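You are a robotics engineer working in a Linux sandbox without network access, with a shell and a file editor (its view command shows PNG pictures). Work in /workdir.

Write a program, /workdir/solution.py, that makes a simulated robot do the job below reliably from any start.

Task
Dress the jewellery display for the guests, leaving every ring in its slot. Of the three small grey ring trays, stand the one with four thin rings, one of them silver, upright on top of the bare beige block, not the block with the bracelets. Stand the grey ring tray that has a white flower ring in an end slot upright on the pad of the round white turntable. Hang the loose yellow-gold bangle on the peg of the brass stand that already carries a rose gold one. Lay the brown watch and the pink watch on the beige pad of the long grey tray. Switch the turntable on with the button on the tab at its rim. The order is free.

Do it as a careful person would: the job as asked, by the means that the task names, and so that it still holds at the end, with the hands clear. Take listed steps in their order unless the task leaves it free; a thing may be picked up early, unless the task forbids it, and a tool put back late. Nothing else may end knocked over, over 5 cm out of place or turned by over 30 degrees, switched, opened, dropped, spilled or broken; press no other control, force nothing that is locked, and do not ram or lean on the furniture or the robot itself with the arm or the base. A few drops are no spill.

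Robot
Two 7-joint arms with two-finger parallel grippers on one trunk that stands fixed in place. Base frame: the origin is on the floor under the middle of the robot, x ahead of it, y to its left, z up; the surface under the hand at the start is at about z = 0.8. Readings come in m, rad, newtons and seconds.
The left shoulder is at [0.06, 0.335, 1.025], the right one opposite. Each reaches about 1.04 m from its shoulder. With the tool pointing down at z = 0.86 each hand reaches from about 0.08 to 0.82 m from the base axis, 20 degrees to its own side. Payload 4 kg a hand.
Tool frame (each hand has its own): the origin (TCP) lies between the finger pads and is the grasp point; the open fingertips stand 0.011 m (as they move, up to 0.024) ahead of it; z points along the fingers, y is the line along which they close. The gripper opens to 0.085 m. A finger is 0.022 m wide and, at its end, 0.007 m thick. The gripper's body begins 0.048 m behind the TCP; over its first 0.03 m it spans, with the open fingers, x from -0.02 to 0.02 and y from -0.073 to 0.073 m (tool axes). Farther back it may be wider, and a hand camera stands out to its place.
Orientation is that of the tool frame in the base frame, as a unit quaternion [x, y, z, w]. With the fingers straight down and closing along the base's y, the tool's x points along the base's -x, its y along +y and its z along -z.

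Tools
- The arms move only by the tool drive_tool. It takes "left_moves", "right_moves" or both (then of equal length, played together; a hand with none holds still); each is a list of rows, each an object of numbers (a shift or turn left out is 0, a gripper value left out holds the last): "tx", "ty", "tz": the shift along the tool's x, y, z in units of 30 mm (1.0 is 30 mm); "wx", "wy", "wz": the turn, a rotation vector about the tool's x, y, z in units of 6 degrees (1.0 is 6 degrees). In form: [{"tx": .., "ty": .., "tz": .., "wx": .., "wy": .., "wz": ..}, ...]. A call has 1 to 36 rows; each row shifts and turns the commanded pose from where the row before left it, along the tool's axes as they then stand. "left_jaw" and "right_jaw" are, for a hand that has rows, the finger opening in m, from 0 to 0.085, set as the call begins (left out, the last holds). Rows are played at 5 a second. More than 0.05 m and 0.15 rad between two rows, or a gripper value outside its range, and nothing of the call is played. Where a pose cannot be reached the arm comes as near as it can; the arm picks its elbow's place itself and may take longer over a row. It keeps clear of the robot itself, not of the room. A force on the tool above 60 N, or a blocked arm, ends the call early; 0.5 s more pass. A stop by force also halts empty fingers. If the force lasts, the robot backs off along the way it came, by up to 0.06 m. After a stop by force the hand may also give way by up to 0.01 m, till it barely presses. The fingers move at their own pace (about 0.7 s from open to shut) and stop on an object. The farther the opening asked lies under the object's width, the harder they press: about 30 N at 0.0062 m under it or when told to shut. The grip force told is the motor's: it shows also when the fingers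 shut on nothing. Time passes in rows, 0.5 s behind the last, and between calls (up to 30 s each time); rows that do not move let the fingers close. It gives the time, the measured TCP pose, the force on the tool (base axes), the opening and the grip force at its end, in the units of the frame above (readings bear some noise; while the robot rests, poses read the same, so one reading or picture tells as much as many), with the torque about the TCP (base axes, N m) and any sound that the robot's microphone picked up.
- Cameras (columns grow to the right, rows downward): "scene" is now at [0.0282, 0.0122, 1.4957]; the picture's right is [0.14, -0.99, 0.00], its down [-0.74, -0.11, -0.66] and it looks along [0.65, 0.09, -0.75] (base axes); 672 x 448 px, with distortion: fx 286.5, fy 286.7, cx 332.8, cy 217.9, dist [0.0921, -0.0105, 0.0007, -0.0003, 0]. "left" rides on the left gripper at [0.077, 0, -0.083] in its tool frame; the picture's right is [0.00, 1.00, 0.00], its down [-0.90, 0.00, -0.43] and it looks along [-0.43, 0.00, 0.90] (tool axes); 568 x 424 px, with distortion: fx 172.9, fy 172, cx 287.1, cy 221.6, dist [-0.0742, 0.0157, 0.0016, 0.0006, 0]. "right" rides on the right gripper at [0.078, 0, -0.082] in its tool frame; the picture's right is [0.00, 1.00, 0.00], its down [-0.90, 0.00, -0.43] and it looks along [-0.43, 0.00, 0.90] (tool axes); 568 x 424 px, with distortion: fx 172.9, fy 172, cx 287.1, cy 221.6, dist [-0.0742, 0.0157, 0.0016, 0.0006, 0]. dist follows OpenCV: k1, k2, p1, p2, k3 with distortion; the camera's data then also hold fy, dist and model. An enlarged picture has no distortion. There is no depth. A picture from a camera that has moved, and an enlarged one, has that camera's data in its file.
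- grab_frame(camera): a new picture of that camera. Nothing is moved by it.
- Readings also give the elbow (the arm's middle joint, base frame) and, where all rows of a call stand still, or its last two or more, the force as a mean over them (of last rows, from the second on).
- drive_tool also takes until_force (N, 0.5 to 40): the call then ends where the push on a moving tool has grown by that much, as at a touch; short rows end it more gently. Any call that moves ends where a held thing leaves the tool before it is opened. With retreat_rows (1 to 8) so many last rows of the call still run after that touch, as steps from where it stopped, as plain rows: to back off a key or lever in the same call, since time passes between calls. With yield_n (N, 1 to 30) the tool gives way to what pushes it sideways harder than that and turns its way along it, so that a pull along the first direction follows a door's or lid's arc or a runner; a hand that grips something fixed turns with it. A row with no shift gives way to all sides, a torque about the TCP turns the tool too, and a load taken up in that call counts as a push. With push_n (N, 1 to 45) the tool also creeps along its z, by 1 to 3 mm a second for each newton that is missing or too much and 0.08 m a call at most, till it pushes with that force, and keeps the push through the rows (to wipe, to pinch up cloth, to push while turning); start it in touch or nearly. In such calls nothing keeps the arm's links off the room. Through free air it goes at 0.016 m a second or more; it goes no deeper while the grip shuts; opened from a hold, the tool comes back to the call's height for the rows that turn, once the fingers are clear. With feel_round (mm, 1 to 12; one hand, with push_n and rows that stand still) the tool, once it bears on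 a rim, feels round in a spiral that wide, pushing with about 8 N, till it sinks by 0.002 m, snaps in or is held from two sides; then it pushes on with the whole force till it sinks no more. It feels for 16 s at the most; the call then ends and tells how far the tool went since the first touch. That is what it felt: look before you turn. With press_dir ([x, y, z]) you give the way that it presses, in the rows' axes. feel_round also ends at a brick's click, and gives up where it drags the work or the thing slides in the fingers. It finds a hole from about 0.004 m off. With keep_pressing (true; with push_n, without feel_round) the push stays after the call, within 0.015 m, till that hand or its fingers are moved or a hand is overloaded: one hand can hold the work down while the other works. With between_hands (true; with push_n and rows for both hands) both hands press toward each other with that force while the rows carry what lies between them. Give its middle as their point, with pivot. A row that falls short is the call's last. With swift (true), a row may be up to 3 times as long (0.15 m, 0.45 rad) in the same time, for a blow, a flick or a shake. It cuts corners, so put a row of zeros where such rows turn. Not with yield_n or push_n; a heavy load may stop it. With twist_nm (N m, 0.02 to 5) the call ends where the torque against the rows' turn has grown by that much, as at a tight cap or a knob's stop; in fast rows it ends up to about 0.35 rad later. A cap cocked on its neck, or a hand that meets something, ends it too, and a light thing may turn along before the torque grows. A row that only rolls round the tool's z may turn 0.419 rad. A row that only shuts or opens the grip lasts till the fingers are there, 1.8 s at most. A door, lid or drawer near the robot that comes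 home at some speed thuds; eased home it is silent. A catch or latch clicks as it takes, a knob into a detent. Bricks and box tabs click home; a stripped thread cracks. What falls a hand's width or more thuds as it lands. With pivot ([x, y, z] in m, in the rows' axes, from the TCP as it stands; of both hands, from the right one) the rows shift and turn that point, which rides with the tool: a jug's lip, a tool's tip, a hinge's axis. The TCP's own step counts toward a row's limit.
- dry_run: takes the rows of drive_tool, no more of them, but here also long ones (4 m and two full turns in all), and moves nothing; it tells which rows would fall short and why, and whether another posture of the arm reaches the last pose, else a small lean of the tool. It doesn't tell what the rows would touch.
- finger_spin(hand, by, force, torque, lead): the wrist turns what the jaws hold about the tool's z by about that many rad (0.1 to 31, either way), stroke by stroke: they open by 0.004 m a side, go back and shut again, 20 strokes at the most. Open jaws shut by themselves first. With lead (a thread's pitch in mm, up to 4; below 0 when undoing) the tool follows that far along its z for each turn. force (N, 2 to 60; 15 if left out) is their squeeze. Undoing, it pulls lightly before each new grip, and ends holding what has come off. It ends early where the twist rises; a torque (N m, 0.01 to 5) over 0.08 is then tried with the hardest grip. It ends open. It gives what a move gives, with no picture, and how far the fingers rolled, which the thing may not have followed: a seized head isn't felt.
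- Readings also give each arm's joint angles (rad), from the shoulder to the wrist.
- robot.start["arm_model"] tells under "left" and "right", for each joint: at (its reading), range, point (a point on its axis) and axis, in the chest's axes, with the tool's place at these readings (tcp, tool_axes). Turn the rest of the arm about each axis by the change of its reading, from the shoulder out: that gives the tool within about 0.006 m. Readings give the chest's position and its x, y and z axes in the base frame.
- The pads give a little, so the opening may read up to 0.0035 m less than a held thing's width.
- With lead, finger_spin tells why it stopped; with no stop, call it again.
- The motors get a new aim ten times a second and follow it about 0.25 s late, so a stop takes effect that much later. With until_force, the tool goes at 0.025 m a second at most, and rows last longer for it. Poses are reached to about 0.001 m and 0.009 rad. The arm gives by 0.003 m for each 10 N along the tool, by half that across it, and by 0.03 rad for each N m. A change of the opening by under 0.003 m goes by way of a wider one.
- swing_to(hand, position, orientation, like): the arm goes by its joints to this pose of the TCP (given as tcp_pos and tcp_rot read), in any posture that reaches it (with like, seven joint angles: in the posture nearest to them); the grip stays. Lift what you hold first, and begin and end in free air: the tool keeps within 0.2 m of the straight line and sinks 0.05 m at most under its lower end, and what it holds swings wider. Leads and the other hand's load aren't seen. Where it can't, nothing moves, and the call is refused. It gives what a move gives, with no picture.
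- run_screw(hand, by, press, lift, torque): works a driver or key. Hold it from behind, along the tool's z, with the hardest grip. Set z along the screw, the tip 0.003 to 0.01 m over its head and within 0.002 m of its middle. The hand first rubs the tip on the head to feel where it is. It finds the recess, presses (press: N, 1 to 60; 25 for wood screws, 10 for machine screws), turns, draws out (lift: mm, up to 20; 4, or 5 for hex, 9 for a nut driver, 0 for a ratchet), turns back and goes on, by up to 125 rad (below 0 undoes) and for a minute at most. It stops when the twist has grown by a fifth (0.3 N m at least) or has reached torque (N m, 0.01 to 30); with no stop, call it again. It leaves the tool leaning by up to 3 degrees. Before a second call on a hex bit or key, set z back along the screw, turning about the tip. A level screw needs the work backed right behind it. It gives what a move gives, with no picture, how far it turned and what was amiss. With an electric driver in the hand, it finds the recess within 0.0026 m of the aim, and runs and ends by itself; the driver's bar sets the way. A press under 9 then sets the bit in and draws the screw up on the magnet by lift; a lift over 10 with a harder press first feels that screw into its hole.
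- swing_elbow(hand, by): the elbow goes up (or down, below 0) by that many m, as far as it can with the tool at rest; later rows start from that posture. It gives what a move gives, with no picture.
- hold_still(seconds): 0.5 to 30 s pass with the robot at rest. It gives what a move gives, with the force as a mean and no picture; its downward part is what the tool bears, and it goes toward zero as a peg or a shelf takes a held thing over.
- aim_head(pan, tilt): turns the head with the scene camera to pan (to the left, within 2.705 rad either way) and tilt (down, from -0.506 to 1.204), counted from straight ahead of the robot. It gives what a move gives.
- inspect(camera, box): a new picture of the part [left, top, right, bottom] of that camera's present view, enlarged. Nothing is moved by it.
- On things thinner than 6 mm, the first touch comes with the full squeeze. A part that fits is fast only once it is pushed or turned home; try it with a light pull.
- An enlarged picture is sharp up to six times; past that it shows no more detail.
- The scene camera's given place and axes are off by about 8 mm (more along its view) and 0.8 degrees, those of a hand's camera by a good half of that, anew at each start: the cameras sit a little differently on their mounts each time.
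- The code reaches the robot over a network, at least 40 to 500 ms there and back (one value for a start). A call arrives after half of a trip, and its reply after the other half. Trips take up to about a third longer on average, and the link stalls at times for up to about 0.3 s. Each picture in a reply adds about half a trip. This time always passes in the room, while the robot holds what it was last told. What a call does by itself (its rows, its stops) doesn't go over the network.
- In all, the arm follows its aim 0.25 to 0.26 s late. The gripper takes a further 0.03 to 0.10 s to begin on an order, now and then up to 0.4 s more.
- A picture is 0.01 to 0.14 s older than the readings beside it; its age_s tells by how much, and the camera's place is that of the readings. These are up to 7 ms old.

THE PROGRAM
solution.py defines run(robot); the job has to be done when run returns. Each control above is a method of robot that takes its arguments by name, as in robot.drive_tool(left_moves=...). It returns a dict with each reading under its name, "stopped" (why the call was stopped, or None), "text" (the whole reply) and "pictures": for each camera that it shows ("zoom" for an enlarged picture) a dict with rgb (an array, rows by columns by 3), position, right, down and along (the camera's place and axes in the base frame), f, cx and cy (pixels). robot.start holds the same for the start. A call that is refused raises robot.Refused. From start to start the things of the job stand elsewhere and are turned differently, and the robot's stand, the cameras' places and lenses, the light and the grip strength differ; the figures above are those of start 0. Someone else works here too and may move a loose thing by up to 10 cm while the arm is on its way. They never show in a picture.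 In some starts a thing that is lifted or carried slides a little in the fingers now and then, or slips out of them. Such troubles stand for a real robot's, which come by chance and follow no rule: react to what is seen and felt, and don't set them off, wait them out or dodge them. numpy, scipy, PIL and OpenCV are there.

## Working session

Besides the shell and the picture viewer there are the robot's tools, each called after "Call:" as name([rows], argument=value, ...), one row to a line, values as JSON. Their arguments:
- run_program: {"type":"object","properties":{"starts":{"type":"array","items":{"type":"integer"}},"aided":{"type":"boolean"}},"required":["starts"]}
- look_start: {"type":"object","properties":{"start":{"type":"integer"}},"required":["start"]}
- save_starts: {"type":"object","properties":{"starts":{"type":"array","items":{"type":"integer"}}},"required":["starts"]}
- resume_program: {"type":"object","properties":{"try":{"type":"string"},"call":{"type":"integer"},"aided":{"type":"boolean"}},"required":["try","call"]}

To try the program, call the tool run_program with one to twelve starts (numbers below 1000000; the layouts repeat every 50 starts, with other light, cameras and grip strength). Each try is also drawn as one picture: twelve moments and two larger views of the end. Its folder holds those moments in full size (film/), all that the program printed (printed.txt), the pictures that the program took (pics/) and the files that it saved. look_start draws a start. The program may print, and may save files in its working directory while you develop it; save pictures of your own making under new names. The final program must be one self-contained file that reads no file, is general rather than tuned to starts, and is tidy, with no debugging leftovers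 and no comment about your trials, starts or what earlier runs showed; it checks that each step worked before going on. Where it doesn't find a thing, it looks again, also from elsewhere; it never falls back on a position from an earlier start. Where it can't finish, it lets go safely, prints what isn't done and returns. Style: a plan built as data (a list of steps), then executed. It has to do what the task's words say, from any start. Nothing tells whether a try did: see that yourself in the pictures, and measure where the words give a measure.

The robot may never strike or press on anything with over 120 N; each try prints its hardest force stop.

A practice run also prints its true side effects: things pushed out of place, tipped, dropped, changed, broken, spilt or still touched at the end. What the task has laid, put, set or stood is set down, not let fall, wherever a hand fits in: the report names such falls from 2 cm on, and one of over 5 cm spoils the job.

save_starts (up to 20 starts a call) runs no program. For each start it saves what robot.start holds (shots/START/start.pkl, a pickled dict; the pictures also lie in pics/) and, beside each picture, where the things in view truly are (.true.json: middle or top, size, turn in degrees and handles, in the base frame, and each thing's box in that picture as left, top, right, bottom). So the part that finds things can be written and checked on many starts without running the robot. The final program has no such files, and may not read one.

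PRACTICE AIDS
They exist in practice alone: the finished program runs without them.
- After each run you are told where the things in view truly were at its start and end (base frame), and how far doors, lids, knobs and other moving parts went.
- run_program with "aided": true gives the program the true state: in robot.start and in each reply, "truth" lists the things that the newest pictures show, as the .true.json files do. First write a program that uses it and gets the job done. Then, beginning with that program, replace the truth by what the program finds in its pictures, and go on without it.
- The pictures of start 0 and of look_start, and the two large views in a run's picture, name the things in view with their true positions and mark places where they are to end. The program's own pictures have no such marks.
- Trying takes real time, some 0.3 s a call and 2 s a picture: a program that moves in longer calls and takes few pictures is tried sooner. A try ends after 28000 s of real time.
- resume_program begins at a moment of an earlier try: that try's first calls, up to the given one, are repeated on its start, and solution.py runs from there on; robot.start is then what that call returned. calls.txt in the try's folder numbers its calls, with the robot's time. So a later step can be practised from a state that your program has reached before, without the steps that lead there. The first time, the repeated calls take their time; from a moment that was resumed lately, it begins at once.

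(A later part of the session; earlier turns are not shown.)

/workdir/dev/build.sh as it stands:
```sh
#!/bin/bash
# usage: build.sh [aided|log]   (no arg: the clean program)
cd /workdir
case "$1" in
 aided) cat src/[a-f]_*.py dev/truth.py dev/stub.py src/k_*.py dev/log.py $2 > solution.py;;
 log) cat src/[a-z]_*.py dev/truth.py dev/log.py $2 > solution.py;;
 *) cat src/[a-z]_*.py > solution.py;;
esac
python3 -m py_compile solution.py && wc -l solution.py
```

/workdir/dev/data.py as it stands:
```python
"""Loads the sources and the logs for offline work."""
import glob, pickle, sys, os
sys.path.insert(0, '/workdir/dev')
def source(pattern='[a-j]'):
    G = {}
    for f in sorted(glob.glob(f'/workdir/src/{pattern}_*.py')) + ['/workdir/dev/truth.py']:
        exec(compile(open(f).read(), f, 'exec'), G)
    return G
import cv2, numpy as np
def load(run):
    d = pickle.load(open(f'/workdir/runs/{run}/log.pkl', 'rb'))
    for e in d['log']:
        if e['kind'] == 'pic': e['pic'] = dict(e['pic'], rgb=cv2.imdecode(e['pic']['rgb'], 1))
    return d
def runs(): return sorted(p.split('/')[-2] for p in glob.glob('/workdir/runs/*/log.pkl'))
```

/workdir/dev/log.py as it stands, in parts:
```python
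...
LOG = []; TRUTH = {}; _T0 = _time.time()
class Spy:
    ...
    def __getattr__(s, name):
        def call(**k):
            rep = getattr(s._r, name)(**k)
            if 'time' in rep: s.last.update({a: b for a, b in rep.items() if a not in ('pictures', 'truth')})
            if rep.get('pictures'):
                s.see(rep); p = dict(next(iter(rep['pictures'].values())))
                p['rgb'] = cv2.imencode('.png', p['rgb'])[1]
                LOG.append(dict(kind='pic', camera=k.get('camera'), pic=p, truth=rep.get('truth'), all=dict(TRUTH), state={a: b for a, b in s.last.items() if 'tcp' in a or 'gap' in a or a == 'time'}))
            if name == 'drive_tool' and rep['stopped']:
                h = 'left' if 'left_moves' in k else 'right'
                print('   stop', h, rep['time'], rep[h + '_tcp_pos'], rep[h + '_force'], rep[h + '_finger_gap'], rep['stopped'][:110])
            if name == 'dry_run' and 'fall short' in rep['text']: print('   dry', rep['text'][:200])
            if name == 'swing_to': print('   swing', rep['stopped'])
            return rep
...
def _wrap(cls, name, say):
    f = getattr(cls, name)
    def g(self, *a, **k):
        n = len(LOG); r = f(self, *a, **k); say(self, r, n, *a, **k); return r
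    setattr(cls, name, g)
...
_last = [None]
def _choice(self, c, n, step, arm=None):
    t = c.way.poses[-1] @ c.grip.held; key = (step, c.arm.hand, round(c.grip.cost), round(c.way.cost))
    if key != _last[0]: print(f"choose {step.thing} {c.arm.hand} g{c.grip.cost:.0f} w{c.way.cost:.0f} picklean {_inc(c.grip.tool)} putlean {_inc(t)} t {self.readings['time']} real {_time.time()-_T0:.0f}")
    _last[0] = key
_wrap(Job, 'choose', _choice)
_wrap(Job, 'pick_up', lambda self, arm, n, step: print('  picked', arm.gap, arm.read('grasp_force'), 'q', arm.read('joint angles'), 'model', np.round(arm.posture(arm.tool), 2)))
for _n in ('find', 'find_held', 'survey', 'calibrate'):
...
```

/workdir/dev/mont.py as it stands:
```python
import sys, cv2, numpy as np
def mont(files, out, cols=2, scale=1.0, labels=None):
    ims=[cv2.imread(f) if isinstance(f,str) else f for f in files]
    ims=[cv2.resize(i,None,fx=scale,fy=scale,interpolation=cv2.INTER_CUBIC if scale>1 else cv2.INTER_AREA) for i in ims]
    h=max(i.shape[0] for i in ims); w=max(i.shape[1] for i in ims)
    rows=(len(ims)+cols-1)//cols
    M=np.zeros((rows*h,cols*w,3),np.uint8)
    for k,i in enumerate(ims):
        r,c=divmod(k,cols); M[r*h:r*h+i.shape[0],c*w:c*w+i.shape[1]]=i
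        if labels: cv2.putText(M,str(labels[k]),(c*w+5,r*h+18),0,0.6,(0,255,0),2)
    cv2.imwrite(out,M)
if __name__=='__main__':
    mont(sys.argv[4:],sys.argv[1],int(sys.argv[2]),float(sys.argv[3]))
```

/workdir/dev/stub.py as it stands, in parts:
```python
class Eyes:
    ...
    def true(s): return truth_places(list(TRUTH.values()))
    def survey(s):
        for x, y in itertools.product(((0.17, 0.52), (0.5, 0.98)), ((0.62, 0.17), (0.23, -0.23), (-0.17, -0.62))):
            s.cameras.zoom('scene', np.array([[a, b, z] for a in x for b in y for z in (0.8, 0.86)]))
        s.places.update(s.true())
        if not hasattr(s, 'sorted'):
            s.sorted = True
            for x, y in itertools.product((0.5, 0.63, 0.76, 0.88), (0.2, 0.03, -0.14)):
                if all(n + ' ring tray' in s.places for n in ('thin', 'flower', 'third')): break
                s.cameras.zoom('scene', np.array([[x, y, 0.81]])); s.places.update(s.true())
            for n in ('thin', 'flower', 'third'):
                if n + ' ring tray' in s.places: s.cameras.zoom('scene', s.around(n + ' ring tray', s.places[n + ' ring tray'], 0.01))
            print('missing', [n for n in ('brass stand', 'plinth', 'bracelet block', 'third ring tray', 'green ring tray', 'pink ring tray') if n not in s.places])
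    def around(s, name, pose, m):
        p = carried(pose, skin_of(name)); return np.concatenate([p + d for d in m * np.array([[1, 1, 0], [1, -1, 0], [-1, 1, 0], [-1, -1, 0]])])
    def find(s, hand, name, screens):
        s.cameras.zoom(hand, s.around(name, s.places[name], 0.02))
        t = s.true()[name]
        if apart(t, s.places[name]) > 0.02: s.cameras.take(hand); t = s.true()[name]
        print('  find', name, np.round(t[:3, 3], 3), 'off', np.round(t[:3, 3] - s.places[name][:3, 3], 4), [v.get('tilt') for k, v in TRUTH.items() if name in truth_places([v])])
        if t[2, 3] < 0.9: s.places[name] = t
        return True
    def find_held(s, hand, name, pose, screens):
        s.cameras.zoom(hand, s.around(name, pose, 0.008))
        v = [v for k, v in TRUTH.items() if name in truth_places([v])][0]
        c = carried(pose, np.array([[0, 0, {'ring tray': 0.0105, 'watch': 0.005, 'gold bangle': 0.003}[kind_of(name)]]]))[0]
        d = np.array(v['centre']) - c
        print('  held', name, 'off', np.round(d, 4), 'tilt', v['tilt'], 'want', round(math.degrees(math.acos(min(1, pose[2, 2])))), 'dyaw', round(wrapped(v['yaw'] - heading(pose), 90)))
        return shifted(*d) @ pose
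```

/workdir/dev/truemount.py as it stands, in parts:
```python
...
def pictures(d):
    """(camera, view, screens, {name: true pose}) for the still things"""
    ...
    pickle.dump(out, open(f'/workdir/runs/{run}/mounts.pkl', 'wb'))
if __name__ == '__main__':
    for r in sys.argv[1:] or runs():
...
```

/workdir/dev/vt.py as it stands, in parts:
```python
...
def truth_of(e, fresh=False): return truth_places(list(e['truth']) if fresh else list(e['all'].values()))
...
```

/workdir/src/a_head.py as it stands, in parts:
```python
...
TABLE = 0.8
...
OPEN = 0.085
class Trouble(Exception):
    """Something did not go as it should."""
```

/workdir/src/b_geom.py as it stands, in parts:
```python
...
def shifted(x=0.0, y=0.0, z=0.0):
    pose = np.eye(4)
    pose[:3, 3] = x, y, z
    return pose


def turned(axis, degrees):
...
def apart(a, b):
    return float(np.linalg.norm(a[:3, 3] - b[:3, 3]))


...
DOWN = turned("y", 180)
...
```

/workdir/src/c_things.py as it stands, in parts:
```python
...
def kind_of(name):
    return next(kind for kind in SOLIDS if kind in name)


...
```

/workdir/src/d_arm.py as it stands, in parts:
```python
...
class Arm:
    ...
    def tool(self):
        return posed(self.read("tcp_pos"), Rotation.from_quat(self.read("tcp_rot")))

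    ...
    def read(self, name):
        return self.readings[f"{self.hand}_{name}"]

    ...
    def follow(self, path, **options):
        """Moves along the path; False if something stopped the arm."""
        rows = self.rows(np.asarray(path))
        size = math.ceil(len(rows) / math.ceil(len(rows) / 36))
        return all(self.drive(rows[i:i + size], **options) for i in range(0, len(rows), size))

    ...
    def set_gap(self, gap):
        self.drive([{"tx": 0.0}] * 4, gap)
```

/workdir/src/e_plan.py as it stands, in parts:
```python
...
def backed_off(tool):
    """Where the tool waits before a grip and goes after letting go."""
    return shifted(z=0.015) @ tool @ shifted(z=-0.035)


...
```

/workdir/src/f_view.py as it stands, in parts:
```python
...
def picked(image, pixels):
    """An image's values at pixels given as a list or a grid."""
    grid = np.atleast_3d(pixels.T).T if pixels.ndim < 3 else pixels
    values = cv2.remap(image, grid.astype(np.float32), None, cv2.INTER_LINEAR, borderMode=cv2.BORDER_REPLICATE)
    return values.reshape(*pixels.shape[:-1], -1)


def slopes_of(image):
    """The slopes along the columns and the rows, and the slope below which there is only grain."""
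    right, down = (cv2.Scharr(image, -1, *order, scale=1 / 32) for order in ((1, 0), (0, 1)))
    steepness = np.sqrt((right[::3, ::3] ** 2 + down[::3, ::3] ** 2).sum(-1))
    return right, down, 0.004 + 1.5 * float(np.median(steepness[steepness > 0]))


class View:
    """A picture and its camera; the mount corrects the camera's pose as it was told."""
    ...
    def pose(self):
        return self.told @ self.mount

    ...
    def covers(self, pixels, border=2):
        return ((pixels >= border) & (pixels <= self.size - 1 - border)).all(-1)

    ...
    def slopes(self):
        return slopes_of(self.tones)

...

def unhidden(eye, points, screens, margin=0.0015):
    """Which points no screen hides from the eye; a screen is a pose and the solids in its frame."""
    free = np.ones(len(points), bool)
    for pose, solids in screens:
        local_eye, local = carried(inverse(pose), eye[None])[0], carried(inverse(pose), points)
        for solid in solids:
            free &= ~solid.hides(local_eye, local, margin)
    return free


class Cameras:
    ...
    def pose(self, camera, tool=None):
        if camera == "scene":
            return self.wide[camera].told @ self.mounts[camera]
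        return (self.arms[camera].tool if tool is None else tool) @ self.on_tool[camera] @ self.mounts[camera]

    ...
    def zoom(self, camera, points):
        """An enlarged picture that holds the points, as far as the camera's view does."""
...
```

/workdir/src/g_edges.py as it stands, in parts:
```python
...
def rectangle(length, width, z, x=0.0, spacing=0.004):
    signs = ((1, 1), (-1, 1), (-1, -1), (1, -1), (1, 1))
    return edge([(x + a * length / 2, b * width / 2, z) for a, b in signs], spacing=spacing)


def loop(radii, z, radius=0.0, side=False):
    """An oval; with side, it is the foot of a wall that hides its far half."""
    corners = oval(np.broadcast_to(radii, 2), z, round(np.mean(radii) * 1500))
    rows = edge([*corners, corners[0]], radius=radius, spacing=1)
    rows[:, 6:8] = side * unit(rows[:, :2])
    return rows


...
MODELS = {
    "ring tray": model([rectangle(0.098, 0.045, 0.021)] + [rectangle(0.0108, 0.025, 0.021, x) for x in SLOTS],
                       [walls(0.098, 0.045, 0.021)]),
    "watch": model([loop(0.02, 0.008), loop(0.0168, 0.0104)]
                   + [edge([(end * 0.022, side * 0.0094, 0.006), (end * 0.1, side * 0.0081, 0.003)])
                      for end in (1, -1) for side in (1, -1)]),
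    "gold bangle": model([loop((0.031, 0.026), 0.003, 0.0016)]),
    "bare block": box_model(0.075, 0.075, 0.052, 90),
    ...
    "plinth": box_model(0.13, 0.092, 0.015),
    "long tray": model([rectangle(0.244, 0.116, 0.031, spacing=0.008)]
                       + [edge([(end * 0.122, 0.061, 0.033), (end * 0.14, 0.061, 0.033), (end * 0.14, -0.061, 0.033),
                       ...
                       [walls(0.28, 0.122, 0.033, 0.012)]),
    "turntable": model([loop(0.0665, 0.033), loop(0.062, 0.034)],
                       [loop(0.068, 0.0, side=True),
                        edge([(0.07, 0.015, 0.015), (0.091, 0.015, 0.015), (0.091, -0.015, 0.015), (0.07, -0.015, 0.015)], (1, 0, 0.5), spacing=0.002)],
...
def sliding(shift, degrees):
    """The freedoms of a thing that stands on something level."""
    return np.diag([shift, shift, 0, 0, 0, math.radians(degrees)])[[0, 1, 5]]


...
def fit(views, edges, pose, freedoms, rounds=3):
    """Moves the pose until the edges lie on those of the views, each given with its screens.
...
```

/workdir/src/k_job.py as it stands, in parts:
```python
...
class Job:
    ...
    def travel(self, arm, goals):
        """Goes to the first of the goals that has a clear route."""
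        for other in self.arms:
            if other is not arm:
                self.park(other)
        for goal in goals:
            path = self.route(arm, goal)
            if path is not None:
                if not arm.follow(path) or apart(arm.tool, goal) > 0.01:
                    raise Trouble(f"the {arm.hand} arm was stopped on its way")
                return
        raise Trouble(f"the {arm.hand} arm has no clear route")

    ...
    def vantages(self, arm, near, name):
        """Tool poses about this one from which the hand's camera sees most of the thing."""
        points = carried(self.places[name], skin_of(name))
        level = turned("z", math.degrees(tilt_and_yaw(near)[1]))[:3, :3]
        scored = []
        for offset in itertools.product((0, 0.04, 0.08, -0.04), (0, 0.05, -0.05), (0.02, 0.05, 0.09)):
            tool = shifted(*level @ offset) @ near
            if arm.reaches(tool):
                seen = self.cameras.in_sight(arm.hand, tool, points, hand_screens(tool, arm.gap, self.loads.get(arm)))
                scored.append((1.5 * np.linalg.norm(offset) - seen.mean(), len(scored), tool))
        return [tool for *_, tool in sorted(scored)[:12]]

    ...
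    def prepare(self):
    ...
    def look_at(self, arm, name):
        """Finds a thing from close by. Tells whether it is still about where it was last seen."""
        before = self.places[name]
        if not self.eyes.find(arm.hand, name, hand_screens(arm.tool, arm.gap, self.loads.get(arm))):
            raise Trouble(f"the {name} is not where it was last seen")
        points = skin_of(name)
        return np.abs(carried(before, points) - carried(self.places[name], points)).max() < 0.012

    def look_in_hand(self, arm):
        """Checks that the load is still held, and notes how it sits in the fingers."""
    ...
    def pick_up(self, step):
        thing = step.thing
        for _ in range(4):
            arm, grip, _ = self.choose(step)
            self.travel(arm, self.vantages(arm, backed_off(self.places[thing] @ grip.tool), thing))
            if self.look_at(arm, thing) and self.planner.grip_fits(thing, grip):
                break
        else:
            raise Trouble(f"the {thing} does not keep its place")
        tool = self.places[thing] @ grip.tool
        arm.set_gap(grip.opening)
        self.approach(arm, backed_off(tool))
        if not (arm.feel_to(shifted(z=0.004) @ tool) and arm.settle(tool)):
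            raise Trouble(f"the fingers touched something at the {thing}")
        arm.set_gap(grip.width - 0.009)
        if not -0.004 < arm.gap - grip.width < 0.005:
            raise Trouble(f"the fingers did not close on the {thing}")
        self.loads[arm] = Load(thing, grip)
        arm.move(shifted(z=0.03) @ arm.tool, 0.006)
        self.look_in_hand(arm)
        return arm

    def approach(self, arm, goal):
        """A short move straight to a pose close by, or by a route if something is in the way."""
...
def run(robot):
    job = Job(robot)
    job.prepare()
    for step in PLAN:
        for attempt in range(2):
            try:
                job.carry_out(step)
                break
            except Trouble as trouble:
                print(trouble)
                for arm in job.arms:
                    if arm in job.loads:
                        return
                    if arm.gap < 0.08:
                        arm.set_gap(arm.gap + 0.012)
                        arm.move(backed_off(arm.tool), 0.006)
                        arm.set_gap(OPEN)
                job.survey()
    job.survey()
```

View /workdir/view/a.png

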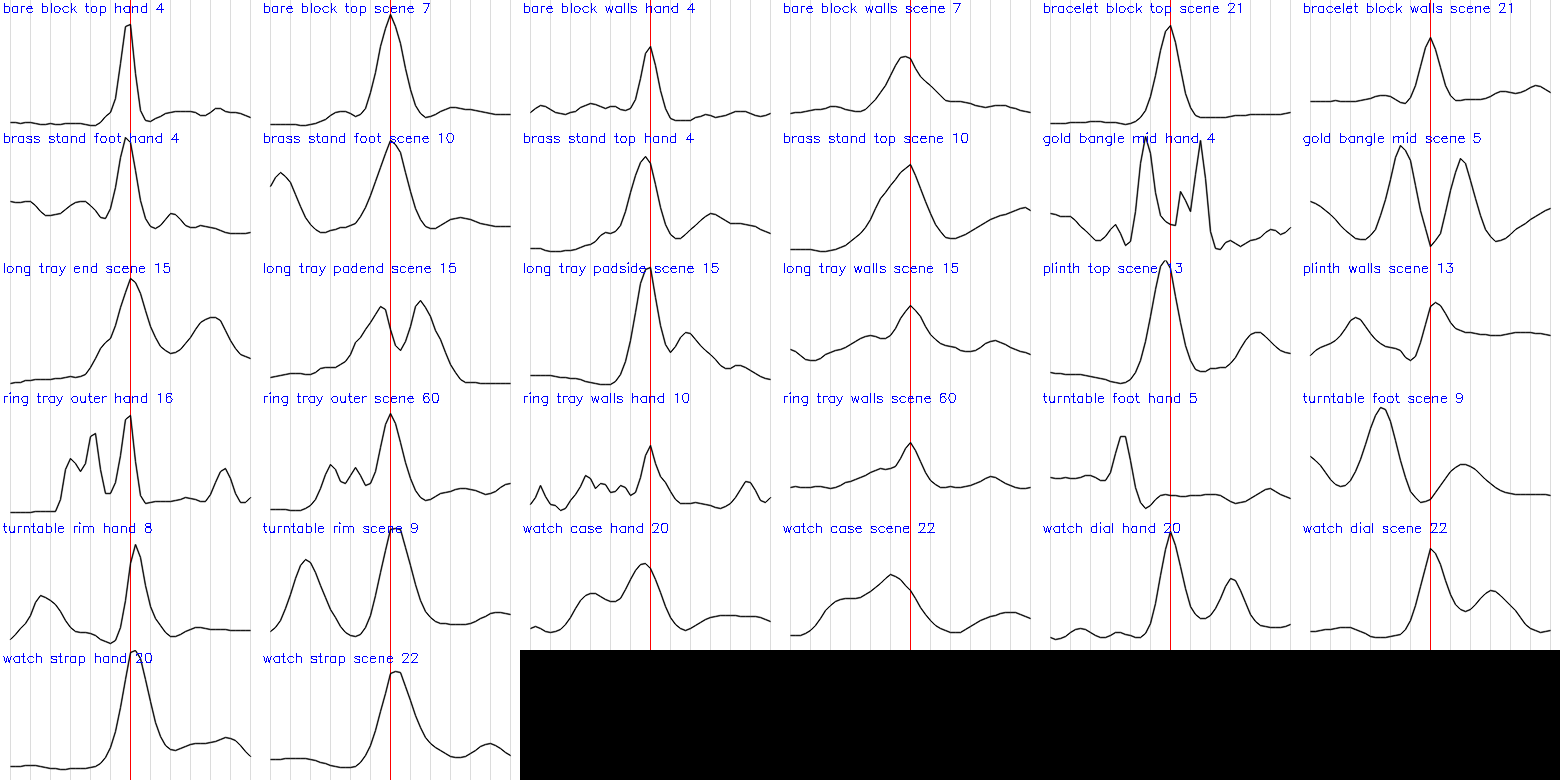

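```bash
cd /workdir && python3 - <<'E'
s=open('src/g_edges.py').read()
s=s.replace("loop(0.02, 0.008), loop(0.0168, 0.0104)","loop(0.0196, 0.008), loop(0.0168, 0.0104)")
s=s.replace("side * 0.0094, 0.006), (end * 0.1, side * 0.0081","side * 0.0096, 0.006), (end * 0.1, side * 0.0083")
s=s.replace("loop(0.0665, 0.033), loop(0.062, 0.034)","loop(0.0667, 0.033), loop(0.0622, 0.034)").replace("loop(0.068, 0.0, side=True)","loop(0.0665, 0.002, side=True)")
s=s.replace("rectangle(0.244, 0.116, 0.031, spacing=0.008)","rectangle(0.246, 0.116, 0.031, spacing=0.008)")
s=s.replace("loop((0.031, 0.026), 0.003, 0.0016)","loop((0.031, 0.026), 0.003, 0.0015)")
s+='''

def level_grid(low, high, z, step):
    x, y = np.meshgrid(*(np.arange(a, b + step, step) for a, b in zip(low, high)))
    return np.stack([x, y, np.full_like(x, z)], -1)


def search(view, screens, shape, low, high, floor, count, step=0.002):
    """The likeliest poses of a thing that stands at this height with its middle between two corners."""
    size = math.ceil(np.linalg.norm(shape.outline[:, :2], axis=1).max() / step) + 3
    grid = level_grid(np.subtract(low, size * step), np.add(high, size * step), floor + np.median(shape.outline[:, 2]), step)
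    pixels = view.pixels(grid.reshape(-1, 3)).reshape(*grid.shape[:2], 2)
    coarse = grid[::3, ::3]
    free = unhidden(view.pose[:3, 3], coarse.reshape(-1, 3), screens, 0.003).reshape(coarse.shape[:2])
    seen = ndimage.binary_erosion(view.covers(pixels) & free.repeat(3, 0).repeat(3, 1)[:len(grid), :grid.shape[1]])
    if seen.sum() < 100:
        return []
    footprint = np.median(np.linalg.norm(np.diff(pixels, axis=1, append=0), axis=-1)[seen])
    right, down, grain = slopes_of(picked(cv2.GaussianBlur(view.tones, (0, 0), 0.3 * footprint), pixels), seen)
    field = np.dstack([(right ** 2 - down ** 2).sum(-1), (2 * right * down).sum(-1)])
    field *= (seen / ((right ** 2 + down ** 2).sum(-1) + (1.5 * grain) ** 2))[..., None]
    best = np.full(np.subtract(seen.shape, 2 * size), -1, np.float32)
    yaws = np.zeros_like(best)
    for yaw in np.linspace(0, shape.period, math.ceil(math.radians(shape.period) * size / 2.5), endpoint=False):
        turn = turned("z", yaw)[:2, :2]
        ways = shape.outline[:, 3:5] @ turn.T
        cells = np.rint((shape.outline[:, :2] @ turn.T + ways @ [[0, 1], [-1, 0]] * shape.outline[:, 9:]) / step).astype(int) + size
        stencil = np.zeros((2 * size + 1, 2 * size + 1, 2), np.float32)
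        np.add.at(stencil, (cells[:, 1], cells[:, 0]), -np.stack([ways[:, 0] ** 2 - ways[:, 1] ** 2, 2 * ways[:, 0] * ways[:, 1]], 1))
        match = cv2.matchTemplate(field, cv2.GaussianBlur(stencil, (0, 0), 0.6), cv2.TM_CCORR) / len(cells)
        yaws[match > best] = yaw
        best = np.maximum(best, match)
    rows, columns = np.nonzero((best == ndimage.maximum_filter(best, 9)) & (best > 0.05))
    order = np.argsort(-best[rows, columns])[:count]
    return [(best[r, c], shifted(*grid[r + size, c + size, :2], floor) @ turned("z", yaws[r, c]))
            for r, c in zip(rows[order], columns[order])]
'''
open('src/g_edges.py','w').write(s)
s=open('src/f_view.py').read()
s=s.replace('''def slopes_of(image):''','''def slopes_of(image, seen):''')
s=s.replace('''    steepness = np.sqrt((right[::3, ::3] ** 2 + down[::3, ::3] ** 2).sum(-1))
    return right, down, 0.004 + 1.5 * float(np.median(steepness[steepness > 0]))
''','''    steepness = np.sqrt((right[::3, ::3] ** 2 + down[::3, ::3] ** 2).sum(-1))
    return right, down, 0.004 + 1.5 * float(np.median(steepness[seen[::3, ::3]]))
''')
s=s.replace("return slopes_of(self.tones)","return slopes_of(self.tones, self.rgb.any(-1))")
s=s.replace('''def unhidden(''','''def stitched(pictures):
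    """One picture from enlarged pictures that a camera took from one pose."""
    focal = float(np.median([picture["f"] for picture in pictures]))
    corners = np.concatenate([(np.array([(0, 0), picture["rgb"].shape[1::-1]]) - (picture["cx"], picture["cy"]))
                              * focal / picture["f"] for picture in pictures])
    centre, size = -corners.min(0), np.ptp(corners, axis=0).astype(int).tolist()
    total, weight = 0, 1e-6
    for picture in pictures:
        scale = focal / picture["f"]
        warp = np.column_stack([scale * np.eye(2), centre - scale * np.array([picture["cx"], picture["cy"]])])
        inside = ndimage.distance_transform_cdt(np.pad(np.ones(picture["rgb"].shape[:2]), 1))[1:-1, 1:-1] - 1
        share = cv2.warpAffine(np.minimum(inside, 20).astype(np.float32), warp, size)[..., None]
        total = total + share * cv2.warpAffine(picture["rgb"], warp, size, flags=cv2.INTER_CUBIC, borderMode=cv2.BORDER_REPLICATE)
        weight = weight + share
    return dict(pictures[0], rgb=np.rint(total / weight).astype(np.uint8), f=focal, cx=centre[0], cy=centre[1])


def unhidden(''')
open('src/f_view.py','w').write(s)
E
cat > dev/t5.py <<'E'
from vt import *
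import time
def pano(d, mount=np.eye(4)):
    log = d['log']; s = next(e for e in log if e['kind'] == 'survey')
    return View(stitched([e['pic'] for e in log[s['first']:s['first'] + 6]]), mount), truth_of(log[log.index(s) - 1]) if 0 else truth_of([e for e in log[:next(i for i, e in enumerate(log) if e is s)] if e['kind'] == 'pic'][-1])
if __name__ == '__main__':
  for r in runs():
    d = load(r); v, P = pano(d)
    cv2.imwrite(f'../view/pano_{r}.png', v.rgb[..., ::-1]); print(r, v.size)
    for k, M in MODELS.items():
        t = time.time(); c = search(v, [], M, (0.2, -0.62), (1.0, 0.55), TABLE, 7); t1 = time.time() - t
        out = []
        for sc, p in c:
            fs = [fit([(v, [])], M.edges, p @ turned('z', a), sliding(0.004, 8 if len(M.turns) > 1 else 4), 1) for a in M.turns]
            f = fit([(v, [])], M.edges, max(fs, key=lambda f: f.score).pose, sliding(0.004, 4), 2)
            hit = [n for n, q in P.items() if kind_of(n) == k and apart(q, f.pose) < 0.035]
            out.append('%s%.2f/%.2f' % ('*' if hit else ' ', sc, f.score))
        print('  %-15s %.1fs %.1fs' % (k, t1, time.time() - t - t1), ' '.join(out))
E
cd dev; export OMP_NUM_THREADS=1 OPENBLAS_NUM_THREADS=1; python3 t5.py
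```

```text
005_start4 [1970  854]
  ring tray       2.0s 0.3s  0.68/0.25  0.66/0.21 *0.60/0.25 *0.55/0.27  0.53/0.17  0.52/0.18  0.52/0.17
  watch           3.8s 0.2s *0.87/0.48 *0.72/0.37  0.47/0.13  0.43/0.20  0.41/0.18  0.40/0.18  0.38/0.12
  gold bangle     1.0s 0.1s *0.74/0.17  0.62/0.12  0.59/0.15  0.58/0.24  0.55/0.12  0.54/0.10  0.51/0.07
  bare block      1.1s 0.2s *0.76/0.29  0.53/0.15  0.51/0.17 *0.49/0.13  0.49/0.13  0.48/0.21  0.47/0.15
  bracelet block  2.7s 0.2s  0.57/0.16  0.48/0.18  0.48/0.13  0.45/0.16  0.45/0.04  0.45/0.13 *0.44/0.24
  plinth          3.8s 0.1s *0.66/0.19  0.55/0.26  0.53/0.23  0.47/0.18  0.44/0.21  0.44/0.14  0.44/0.21
  long tray       4.2s 0.2s *0.67/0.33 *0.50/0.25 *0.50/0.23 *0.49/0.18  0.43/0.15  0.43/0.16  0.42/0.16
  turntable       0.2s 2.3s *0.75/0.23  0.43/0.06  0.40/0.05  0.30/0.07  0.29/0.05  0.28/0.08  0.27/0.06
  brass stand     0.2s 1.6s *0.72/0.23  0.53/0.08  0.51/0.09  0.42/0.12  0.40/0.06  0.40/0.15  0.40/0.09
006_start1 [2033  866]
  ring tray       1.6s 0.3s  0.62/0.28 *0.60/0.31  0.60/0.30  0.56/0.31 *0.53/0.29  0.49/0.20  0.49/0.24
  watch           3.5s 0.2s *0.83/0.49 *0.67/0.35  0.45/0.09  0.42/0.19  0.40/0.15  0.40/0.18  0.39/0.12
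  gold bangle     0.9s 0.1s *0.73/0.25  0.61/0.26  0.59/0.11  0.59/0.12  0.54/0.14  0.54/0.09  0.49/0.05
  bare block      0.9s 0.1s *0.85/0.34  0.52/0.14  0.51/0.12  0.50/0.15 *0.49/0.16  0.48/0.15  0.48/0.15
  bracelet block  2.4s 0.2s  0.71/0.19 *0.54/0.31  0.53/0.18  0.47/0.18  0.47/0.17  0.47/0.13  0.45/0.15
  plinth          3.5s 0.1s *0.68/0.29  0.58/0.23  0.55/0.19  0.55/0.19  0.49/0.19  0.47/0.22  0.46/0.17
  long tray       5.0s 0.2s *0.57/0.30 *0.47/0.25  0.46/0.15  0.43/0.17 *0.42/0.21  0.40/0.15  0.40/0.14
  turntable       0.2s 2.8s *0.75/0.19  0.45/0.09  0.38/0.07  0.32/0.06  0.28/0.07  0.27/0.05  0.27/0.04
  brass stand     0.2s 1.5s *0.64/0.26  0.50/0.08  0.49/0.07  0.47/0.06  0.45/0.10  0.43/0.09  0.40/0.12
006_start2 [2023  862]
  ring tray       1.6s 0.2s *0.60/0.30  0.59/0.29  0.59/0.22 *0.55/0.32 *0.50/0.22  0.46/0.16  0.46/0.18
  watch           3.4s 0.2s *0.85/0.47 *0.72/0.36  0.44/0.06  0.42/0.18 *0.41/0.17  0.41/0.23  0.39/0.13
  gold bangle     1.0s 0.1s *0.72/0.29  0.62/0.13  0.60/0.13  0.58/0.16  0.58/0.17  0.57/0.29  0.52/0.09
  bare block      1.1s 0.2s *0.82/0.41  0.60/0.20  0.50/0.19  0.50/0.19  0.49/0.12  0.48/0.16  0.48/0.14
  bracelet block  2.5s 0.1s  0.78/0.22 *0.63/0.36  0.52/0.17  0.51/0.19  0.50/0.16  0.49/0.17  0.48/0.16
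  plinth          2.9s 0.1s *0.65/0.36  0.55/0.20 *0.50/0.16  0.50/0.13  0.50/0.16  0.50/0.21  0.46/0.15
  long tray       4.0s 0.2s *0.70/0.34 *0.52/0.27 *0.48/0.22  0.46/0.18  0.43/0.16  0.42/0.17  0.42/0.13
  turntable       0.3s 2.5s *0.80/0.39  0.47/0.07  0.43/0.08  0.35/0.05  0.31/0.06  0.29/0.03  0.27/0.03
  brass stand     0.1s 1.6s *0.69/0.34  0.48/0.08  0.48/0.10  0.47/0.10  0.45/0.08  0.43/0.06  0.43/0.09
006_start63 [2026  861]
  ring tray       1.6s 0.2s *0.54/0.20 *0.48/0.16 *0.47/0.17 *0.47/0.21 *0.43/0.18  0.41/0.14 *0.38/0.13
  watch           3.3s 0.2s *0.87/0.43 *0.72/0.31 *0.46/0.23 *0.46/0.12  0.43/0.19  0.42/0.09  0.42/0.16
  gold bangle     0.8s 0.1s *0.73/0.29  0.60/0.18  0.59/0.11  0.58/0.23  0.51/0.11  0.50/0.06  0.45/0.09
  bare block      0.9s 0.1s *0.78/0.34  0.62/0.23  0.59/0.20  0.57/0.15  0.54/0.12  0.51/0.23 *0.48/0.16
  bracelet block  2.3s 0.1s  0.77/0.24  0.52/0.20 *0.51/0.19  0.50/0.17  0.49/0.14  0.49/0.17  0.48/0.14
  plinth          3.2s 0.1s  0.67/0.28  0.59/0.22  0.48/0.15  0.47/0.20  0.47/0.22  0.47/0.13  0.44/0.17
  long tray       3.6s 0.2s *0.45/0.13  0.41/0.13  0.41/0.14  0.39/0.14  0.38/0.17  0.38/0.17  0.37/0.14
  turntable       0.2s 1.9s *0.78/0.22  0.51/0.09  0.44/0.05  0.32/0.04  0.31/0.05  0.30/0.05  0.27/0.04
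  brass stand     0.2s 1.5s *0.81/0.31  0.49/0.10  0.44/0.08  0.44/0.09  0.40/0.05  0.38/0.06  0.37/0.06
006_start7 [2008  861]
  ring tray       1.6s 0.2s  0.63/0.27  0.61/0.24 *0.57/0.27 *0.54/0.30 *0.52/0.29  0.49/0.16  0.48/0.18
  watch           3.0s 0.1s *0.82/0.46 *0.67/0.35  0.49/0.17  0.42/0.16  0.41/0.17  0.40/0.13  0.39/0.08
  gold bangle     0.7s 0.1s *0.76/0.17  0.60/0.14  0.58/0.12  0.56/0.12  0.56/0.12  0.54/0.23  0.52/0.10
  bare block      0.8s 0.1s *0.82/0.47  0.48/0.13  0.48/0.10  0.47/0.14  0.47/0.12  0.46/0.16  0.46/0.13
  bracelet block  2.1s 0.1s  0.79/0.25  0.53/0.21 *0.51/0.29  0.50/0.20  0.49/0.17  0.48/0.16  0.47/0.17
  plinth          3.2s 0.1s  0.67/0.40  0.52/0.16  0.50/0.20  0.50/0.20  0.45/0.13  0.45/0.23  0.44/0.19
  long tray       3.5s 0.2s *0.68/0.29 *0.55/0.23 *0.52/0.22 *0.49/0.16  0.49/0.14  0.46/0.15  0.44/0.16
  turntable       0.3s 2.0s *0.77/0.36  0.43/0.08  0.42/0.06  0.38/0.04  0.33/0.05  0.29/0.03  0.28/0.07
  brass stand     0.2s 1.5s *0.76/0.34  0.46/0.06  0.44/0.11  0.44/0.06  0.43/0.08  0.43/0.07  0.39/0.05
```

View /workdir/view/pano_006_start63.png

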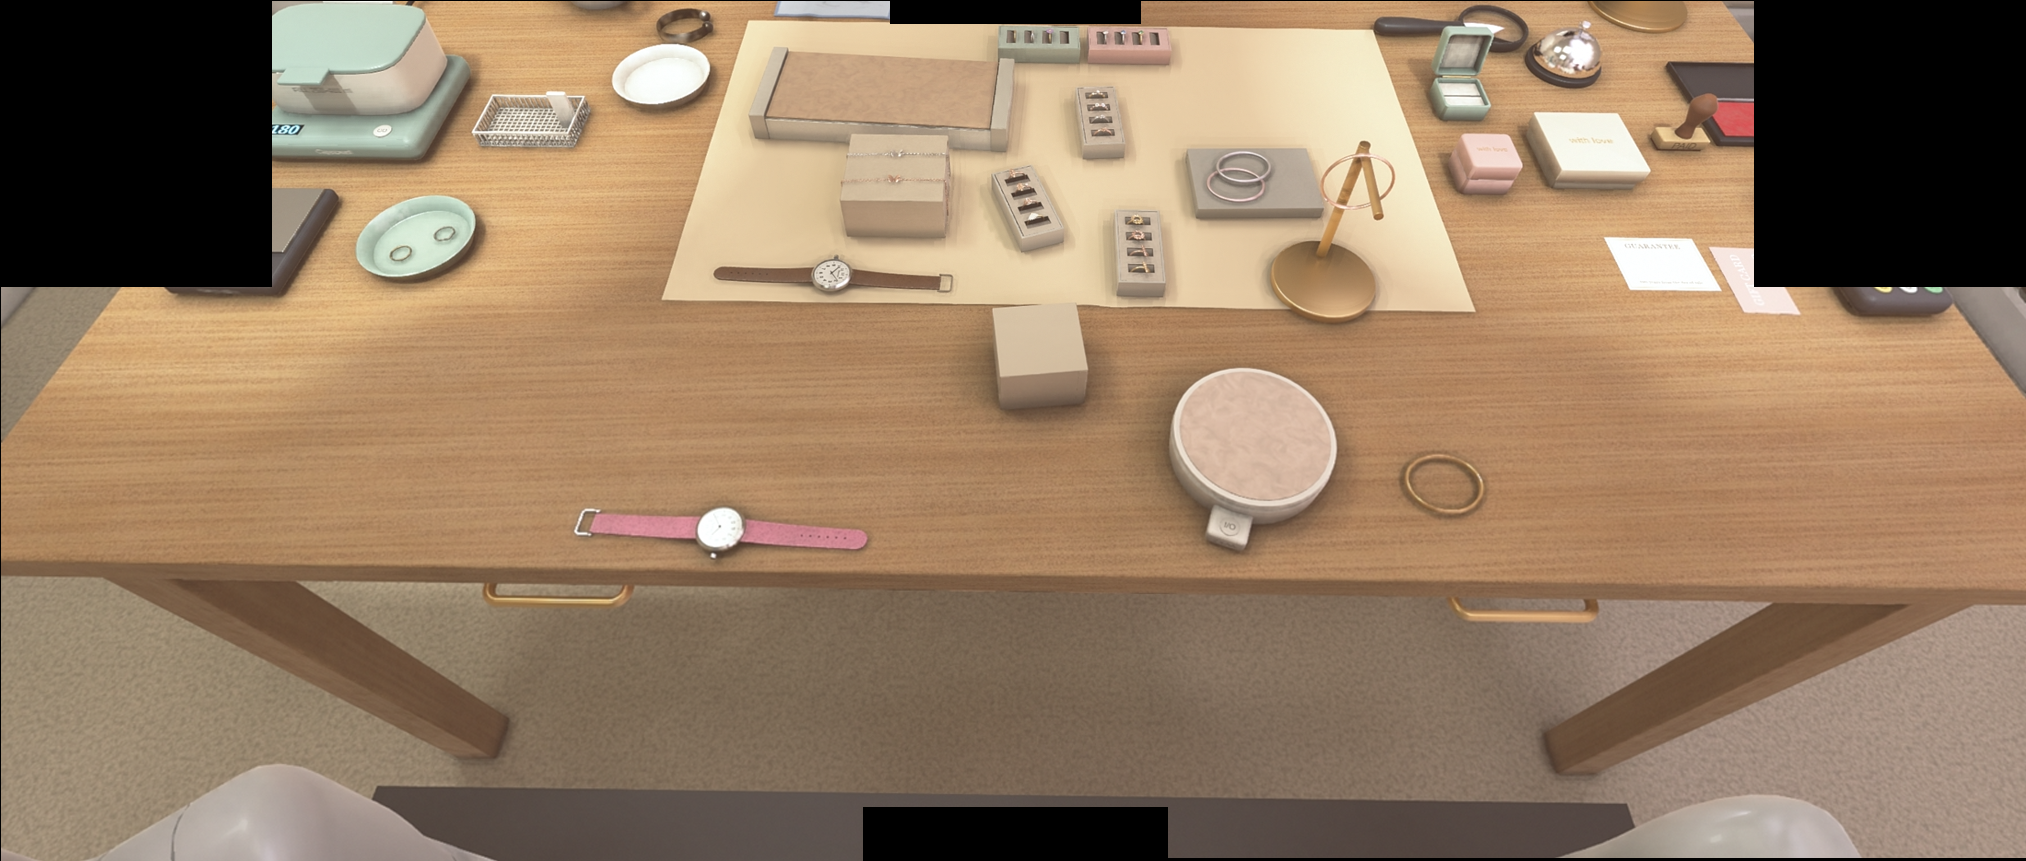

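```bash
cd /workdir && python3 - <<'E'
s=open('dev/stub.py').read()
a=s.index("    def survey(s):"); b=s.index("    def around(")
s=s[:a]+'''    def survey(s):
        pics = []
        for x, y in itertools.product(((0.17, 0.6), (0.58, 1.15)), ((0.64, 0.17), (0.23, -0.23), (-0.17, -0.64))):
            s.cameras.zoom('scene', np.array([[a, b, 0.8] for a in x for b in y]))
            p = dict(LOG[-1]['pic']); p['rgb'] = cv2.imdecode(p['rgb'], 1); pics.append(p)
        s.places.update(s.true())
        if not hasattr(s, 'sorted'):
            s.sorted = True
            v = View(stitched(pics), np.eye(4)); got = []
            for sc, p in search(v, [], MODELS['ring tray'], (0.35, -0.3), (0.89, 0.35), TABLE, 12):
                if all(apart(p, q) > 0.05 for q in got) and len(got) < 3: got.append(p); s.cameras.zoom('scene', p[None, :3, 3] + [0, 0, 0.02])
            s.places.update(s.true())
            if 'third ring tray' not in s.places:
                off = np.mean([min((s.places[n][:3, 3] - p[:3, 3] for p in got), key=np.linalg.norm) for n in ('thin ring tray', 'flower ring tray')], 0)
                p = max(got, key=lambda p: min(apart(p, s.places[n]) for n in ('thin ring tray', 'flower ring tray')))
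                s.places['third ring tray'] = shifted(*off) @ p
            print('missing', [n for n in ('brass stand', 'plinth', 'bracelet block', 'third ring tray', 'green ring tray', 'pink ring tray') if n not in s.places])
'''+s[b:]
s=s.replace("        t = s.true()[name]\n        if apart","        if name not in s.true(): return True\n        t = s.true()[name]\n        if apart")
s=s.replace("s.around(name, s.places[name], 0.02))","s.around(name, s.places[name], 0.03))")
s=s.replace("        print('  find', name,","        if apart(t, s.places[name]) > 0.004: print('  find', name,")
s=s.replace("        print('  held', name,","        if np.linalg.norm(d) > 0.002 or abs(v['tilt'] - math.degrees(math.acos(min(1, pose[2, 2])))) > 3: print('  held', name,")
open('dev/stub.py','w').write(s)
s=open('dev/build.sh').read().replace('[a-f]_','[a-g]_'); open('dev/build.sh','w').write(s)
s=open('dev/log.py').read()
s=s.replace("_wrap(Job, 'pick_up'","#_wrap(Job, 'pick_up'").replace("if name == 'drive_tool' and rep['stopped']:","if name == 'drive_tool' and rep['stopped'] and not ('as much as' in rep['stopped'] and k.get('until_force') != 3):")
s=s.replace("    if key != _last[0]: print(","    if 0: print(")
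open('dev/log.py','w').write(s)
s=open('src/k_job.py').read()
s=s.replace('''                if not arm.follow(path) or apart(arm.tool, goal) > 0.01:
''','''                if not arm.follow(path) or apart(arm.tool, goal) > 0.01:
                    if arm in self.loads:
                        self.look_in_hand(arm)
''')
s=s.replace("(0, 0.05, -0.05), (0.02, 0.05, 0.09)):","(0, 0.05, -0.05), (0.0, 0.02) if arm in self.loads else (0.02, 0.05, 0.09)):")
s=s.replace('''        self.approach(arm, backed_off(tool))
''','''        self.approach(arm, backed_off(tool))
        if not self.look_at(arm, thing):
            raise Trouble(f"the {thing} has been moved")
''')
s=s.replace('''    job.prepare()
''','''    job.prepare()
    p = job.places['third ring tray']; arm = job.arms[0 if p[1, 3] > 0 else 1]
    try:
        job.travel(arm, [shifted(*p[:2, 3], 0.9) @ turned('z', 90 - 90 * arm.side + 180 * 0) @ shifted(-d) @ DOWN @ turned('y', lean) for d, lean in ((0, 0), (0.03, -15), (0.08, -30))]); job.eyes.find(arm.hand, 'third ring tray', [])
    except Trouble as e: print('third', e)
''').replace("range(2):\n            try:","range(3):\n            try:")
s=s.replace("            if self.look_at(arm, thing) and self.planner","            if self.look_at(arm, thing) and self.planner")
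s=s.replace("                print(trouble)","                print(trouble, job.readings['time'])")
s=s.replace("    if arm.gap < 0.08:","    if arm.gap < 0.08 and arm.tool[2, 3] > 0.88: arm.set_gap(OPEN)\n                    if arm.gap < 0.08:")
s=s.replace("arm.set_gap(arm.gap + 0.012)","arm.set_gap(arm.gap + 0.004 if arm.gap > 0.055 else 0.056)")
open('src/k_job.py','w').write(s)
E
dev/build.sh aided
```

```text
1154 solution.py
```

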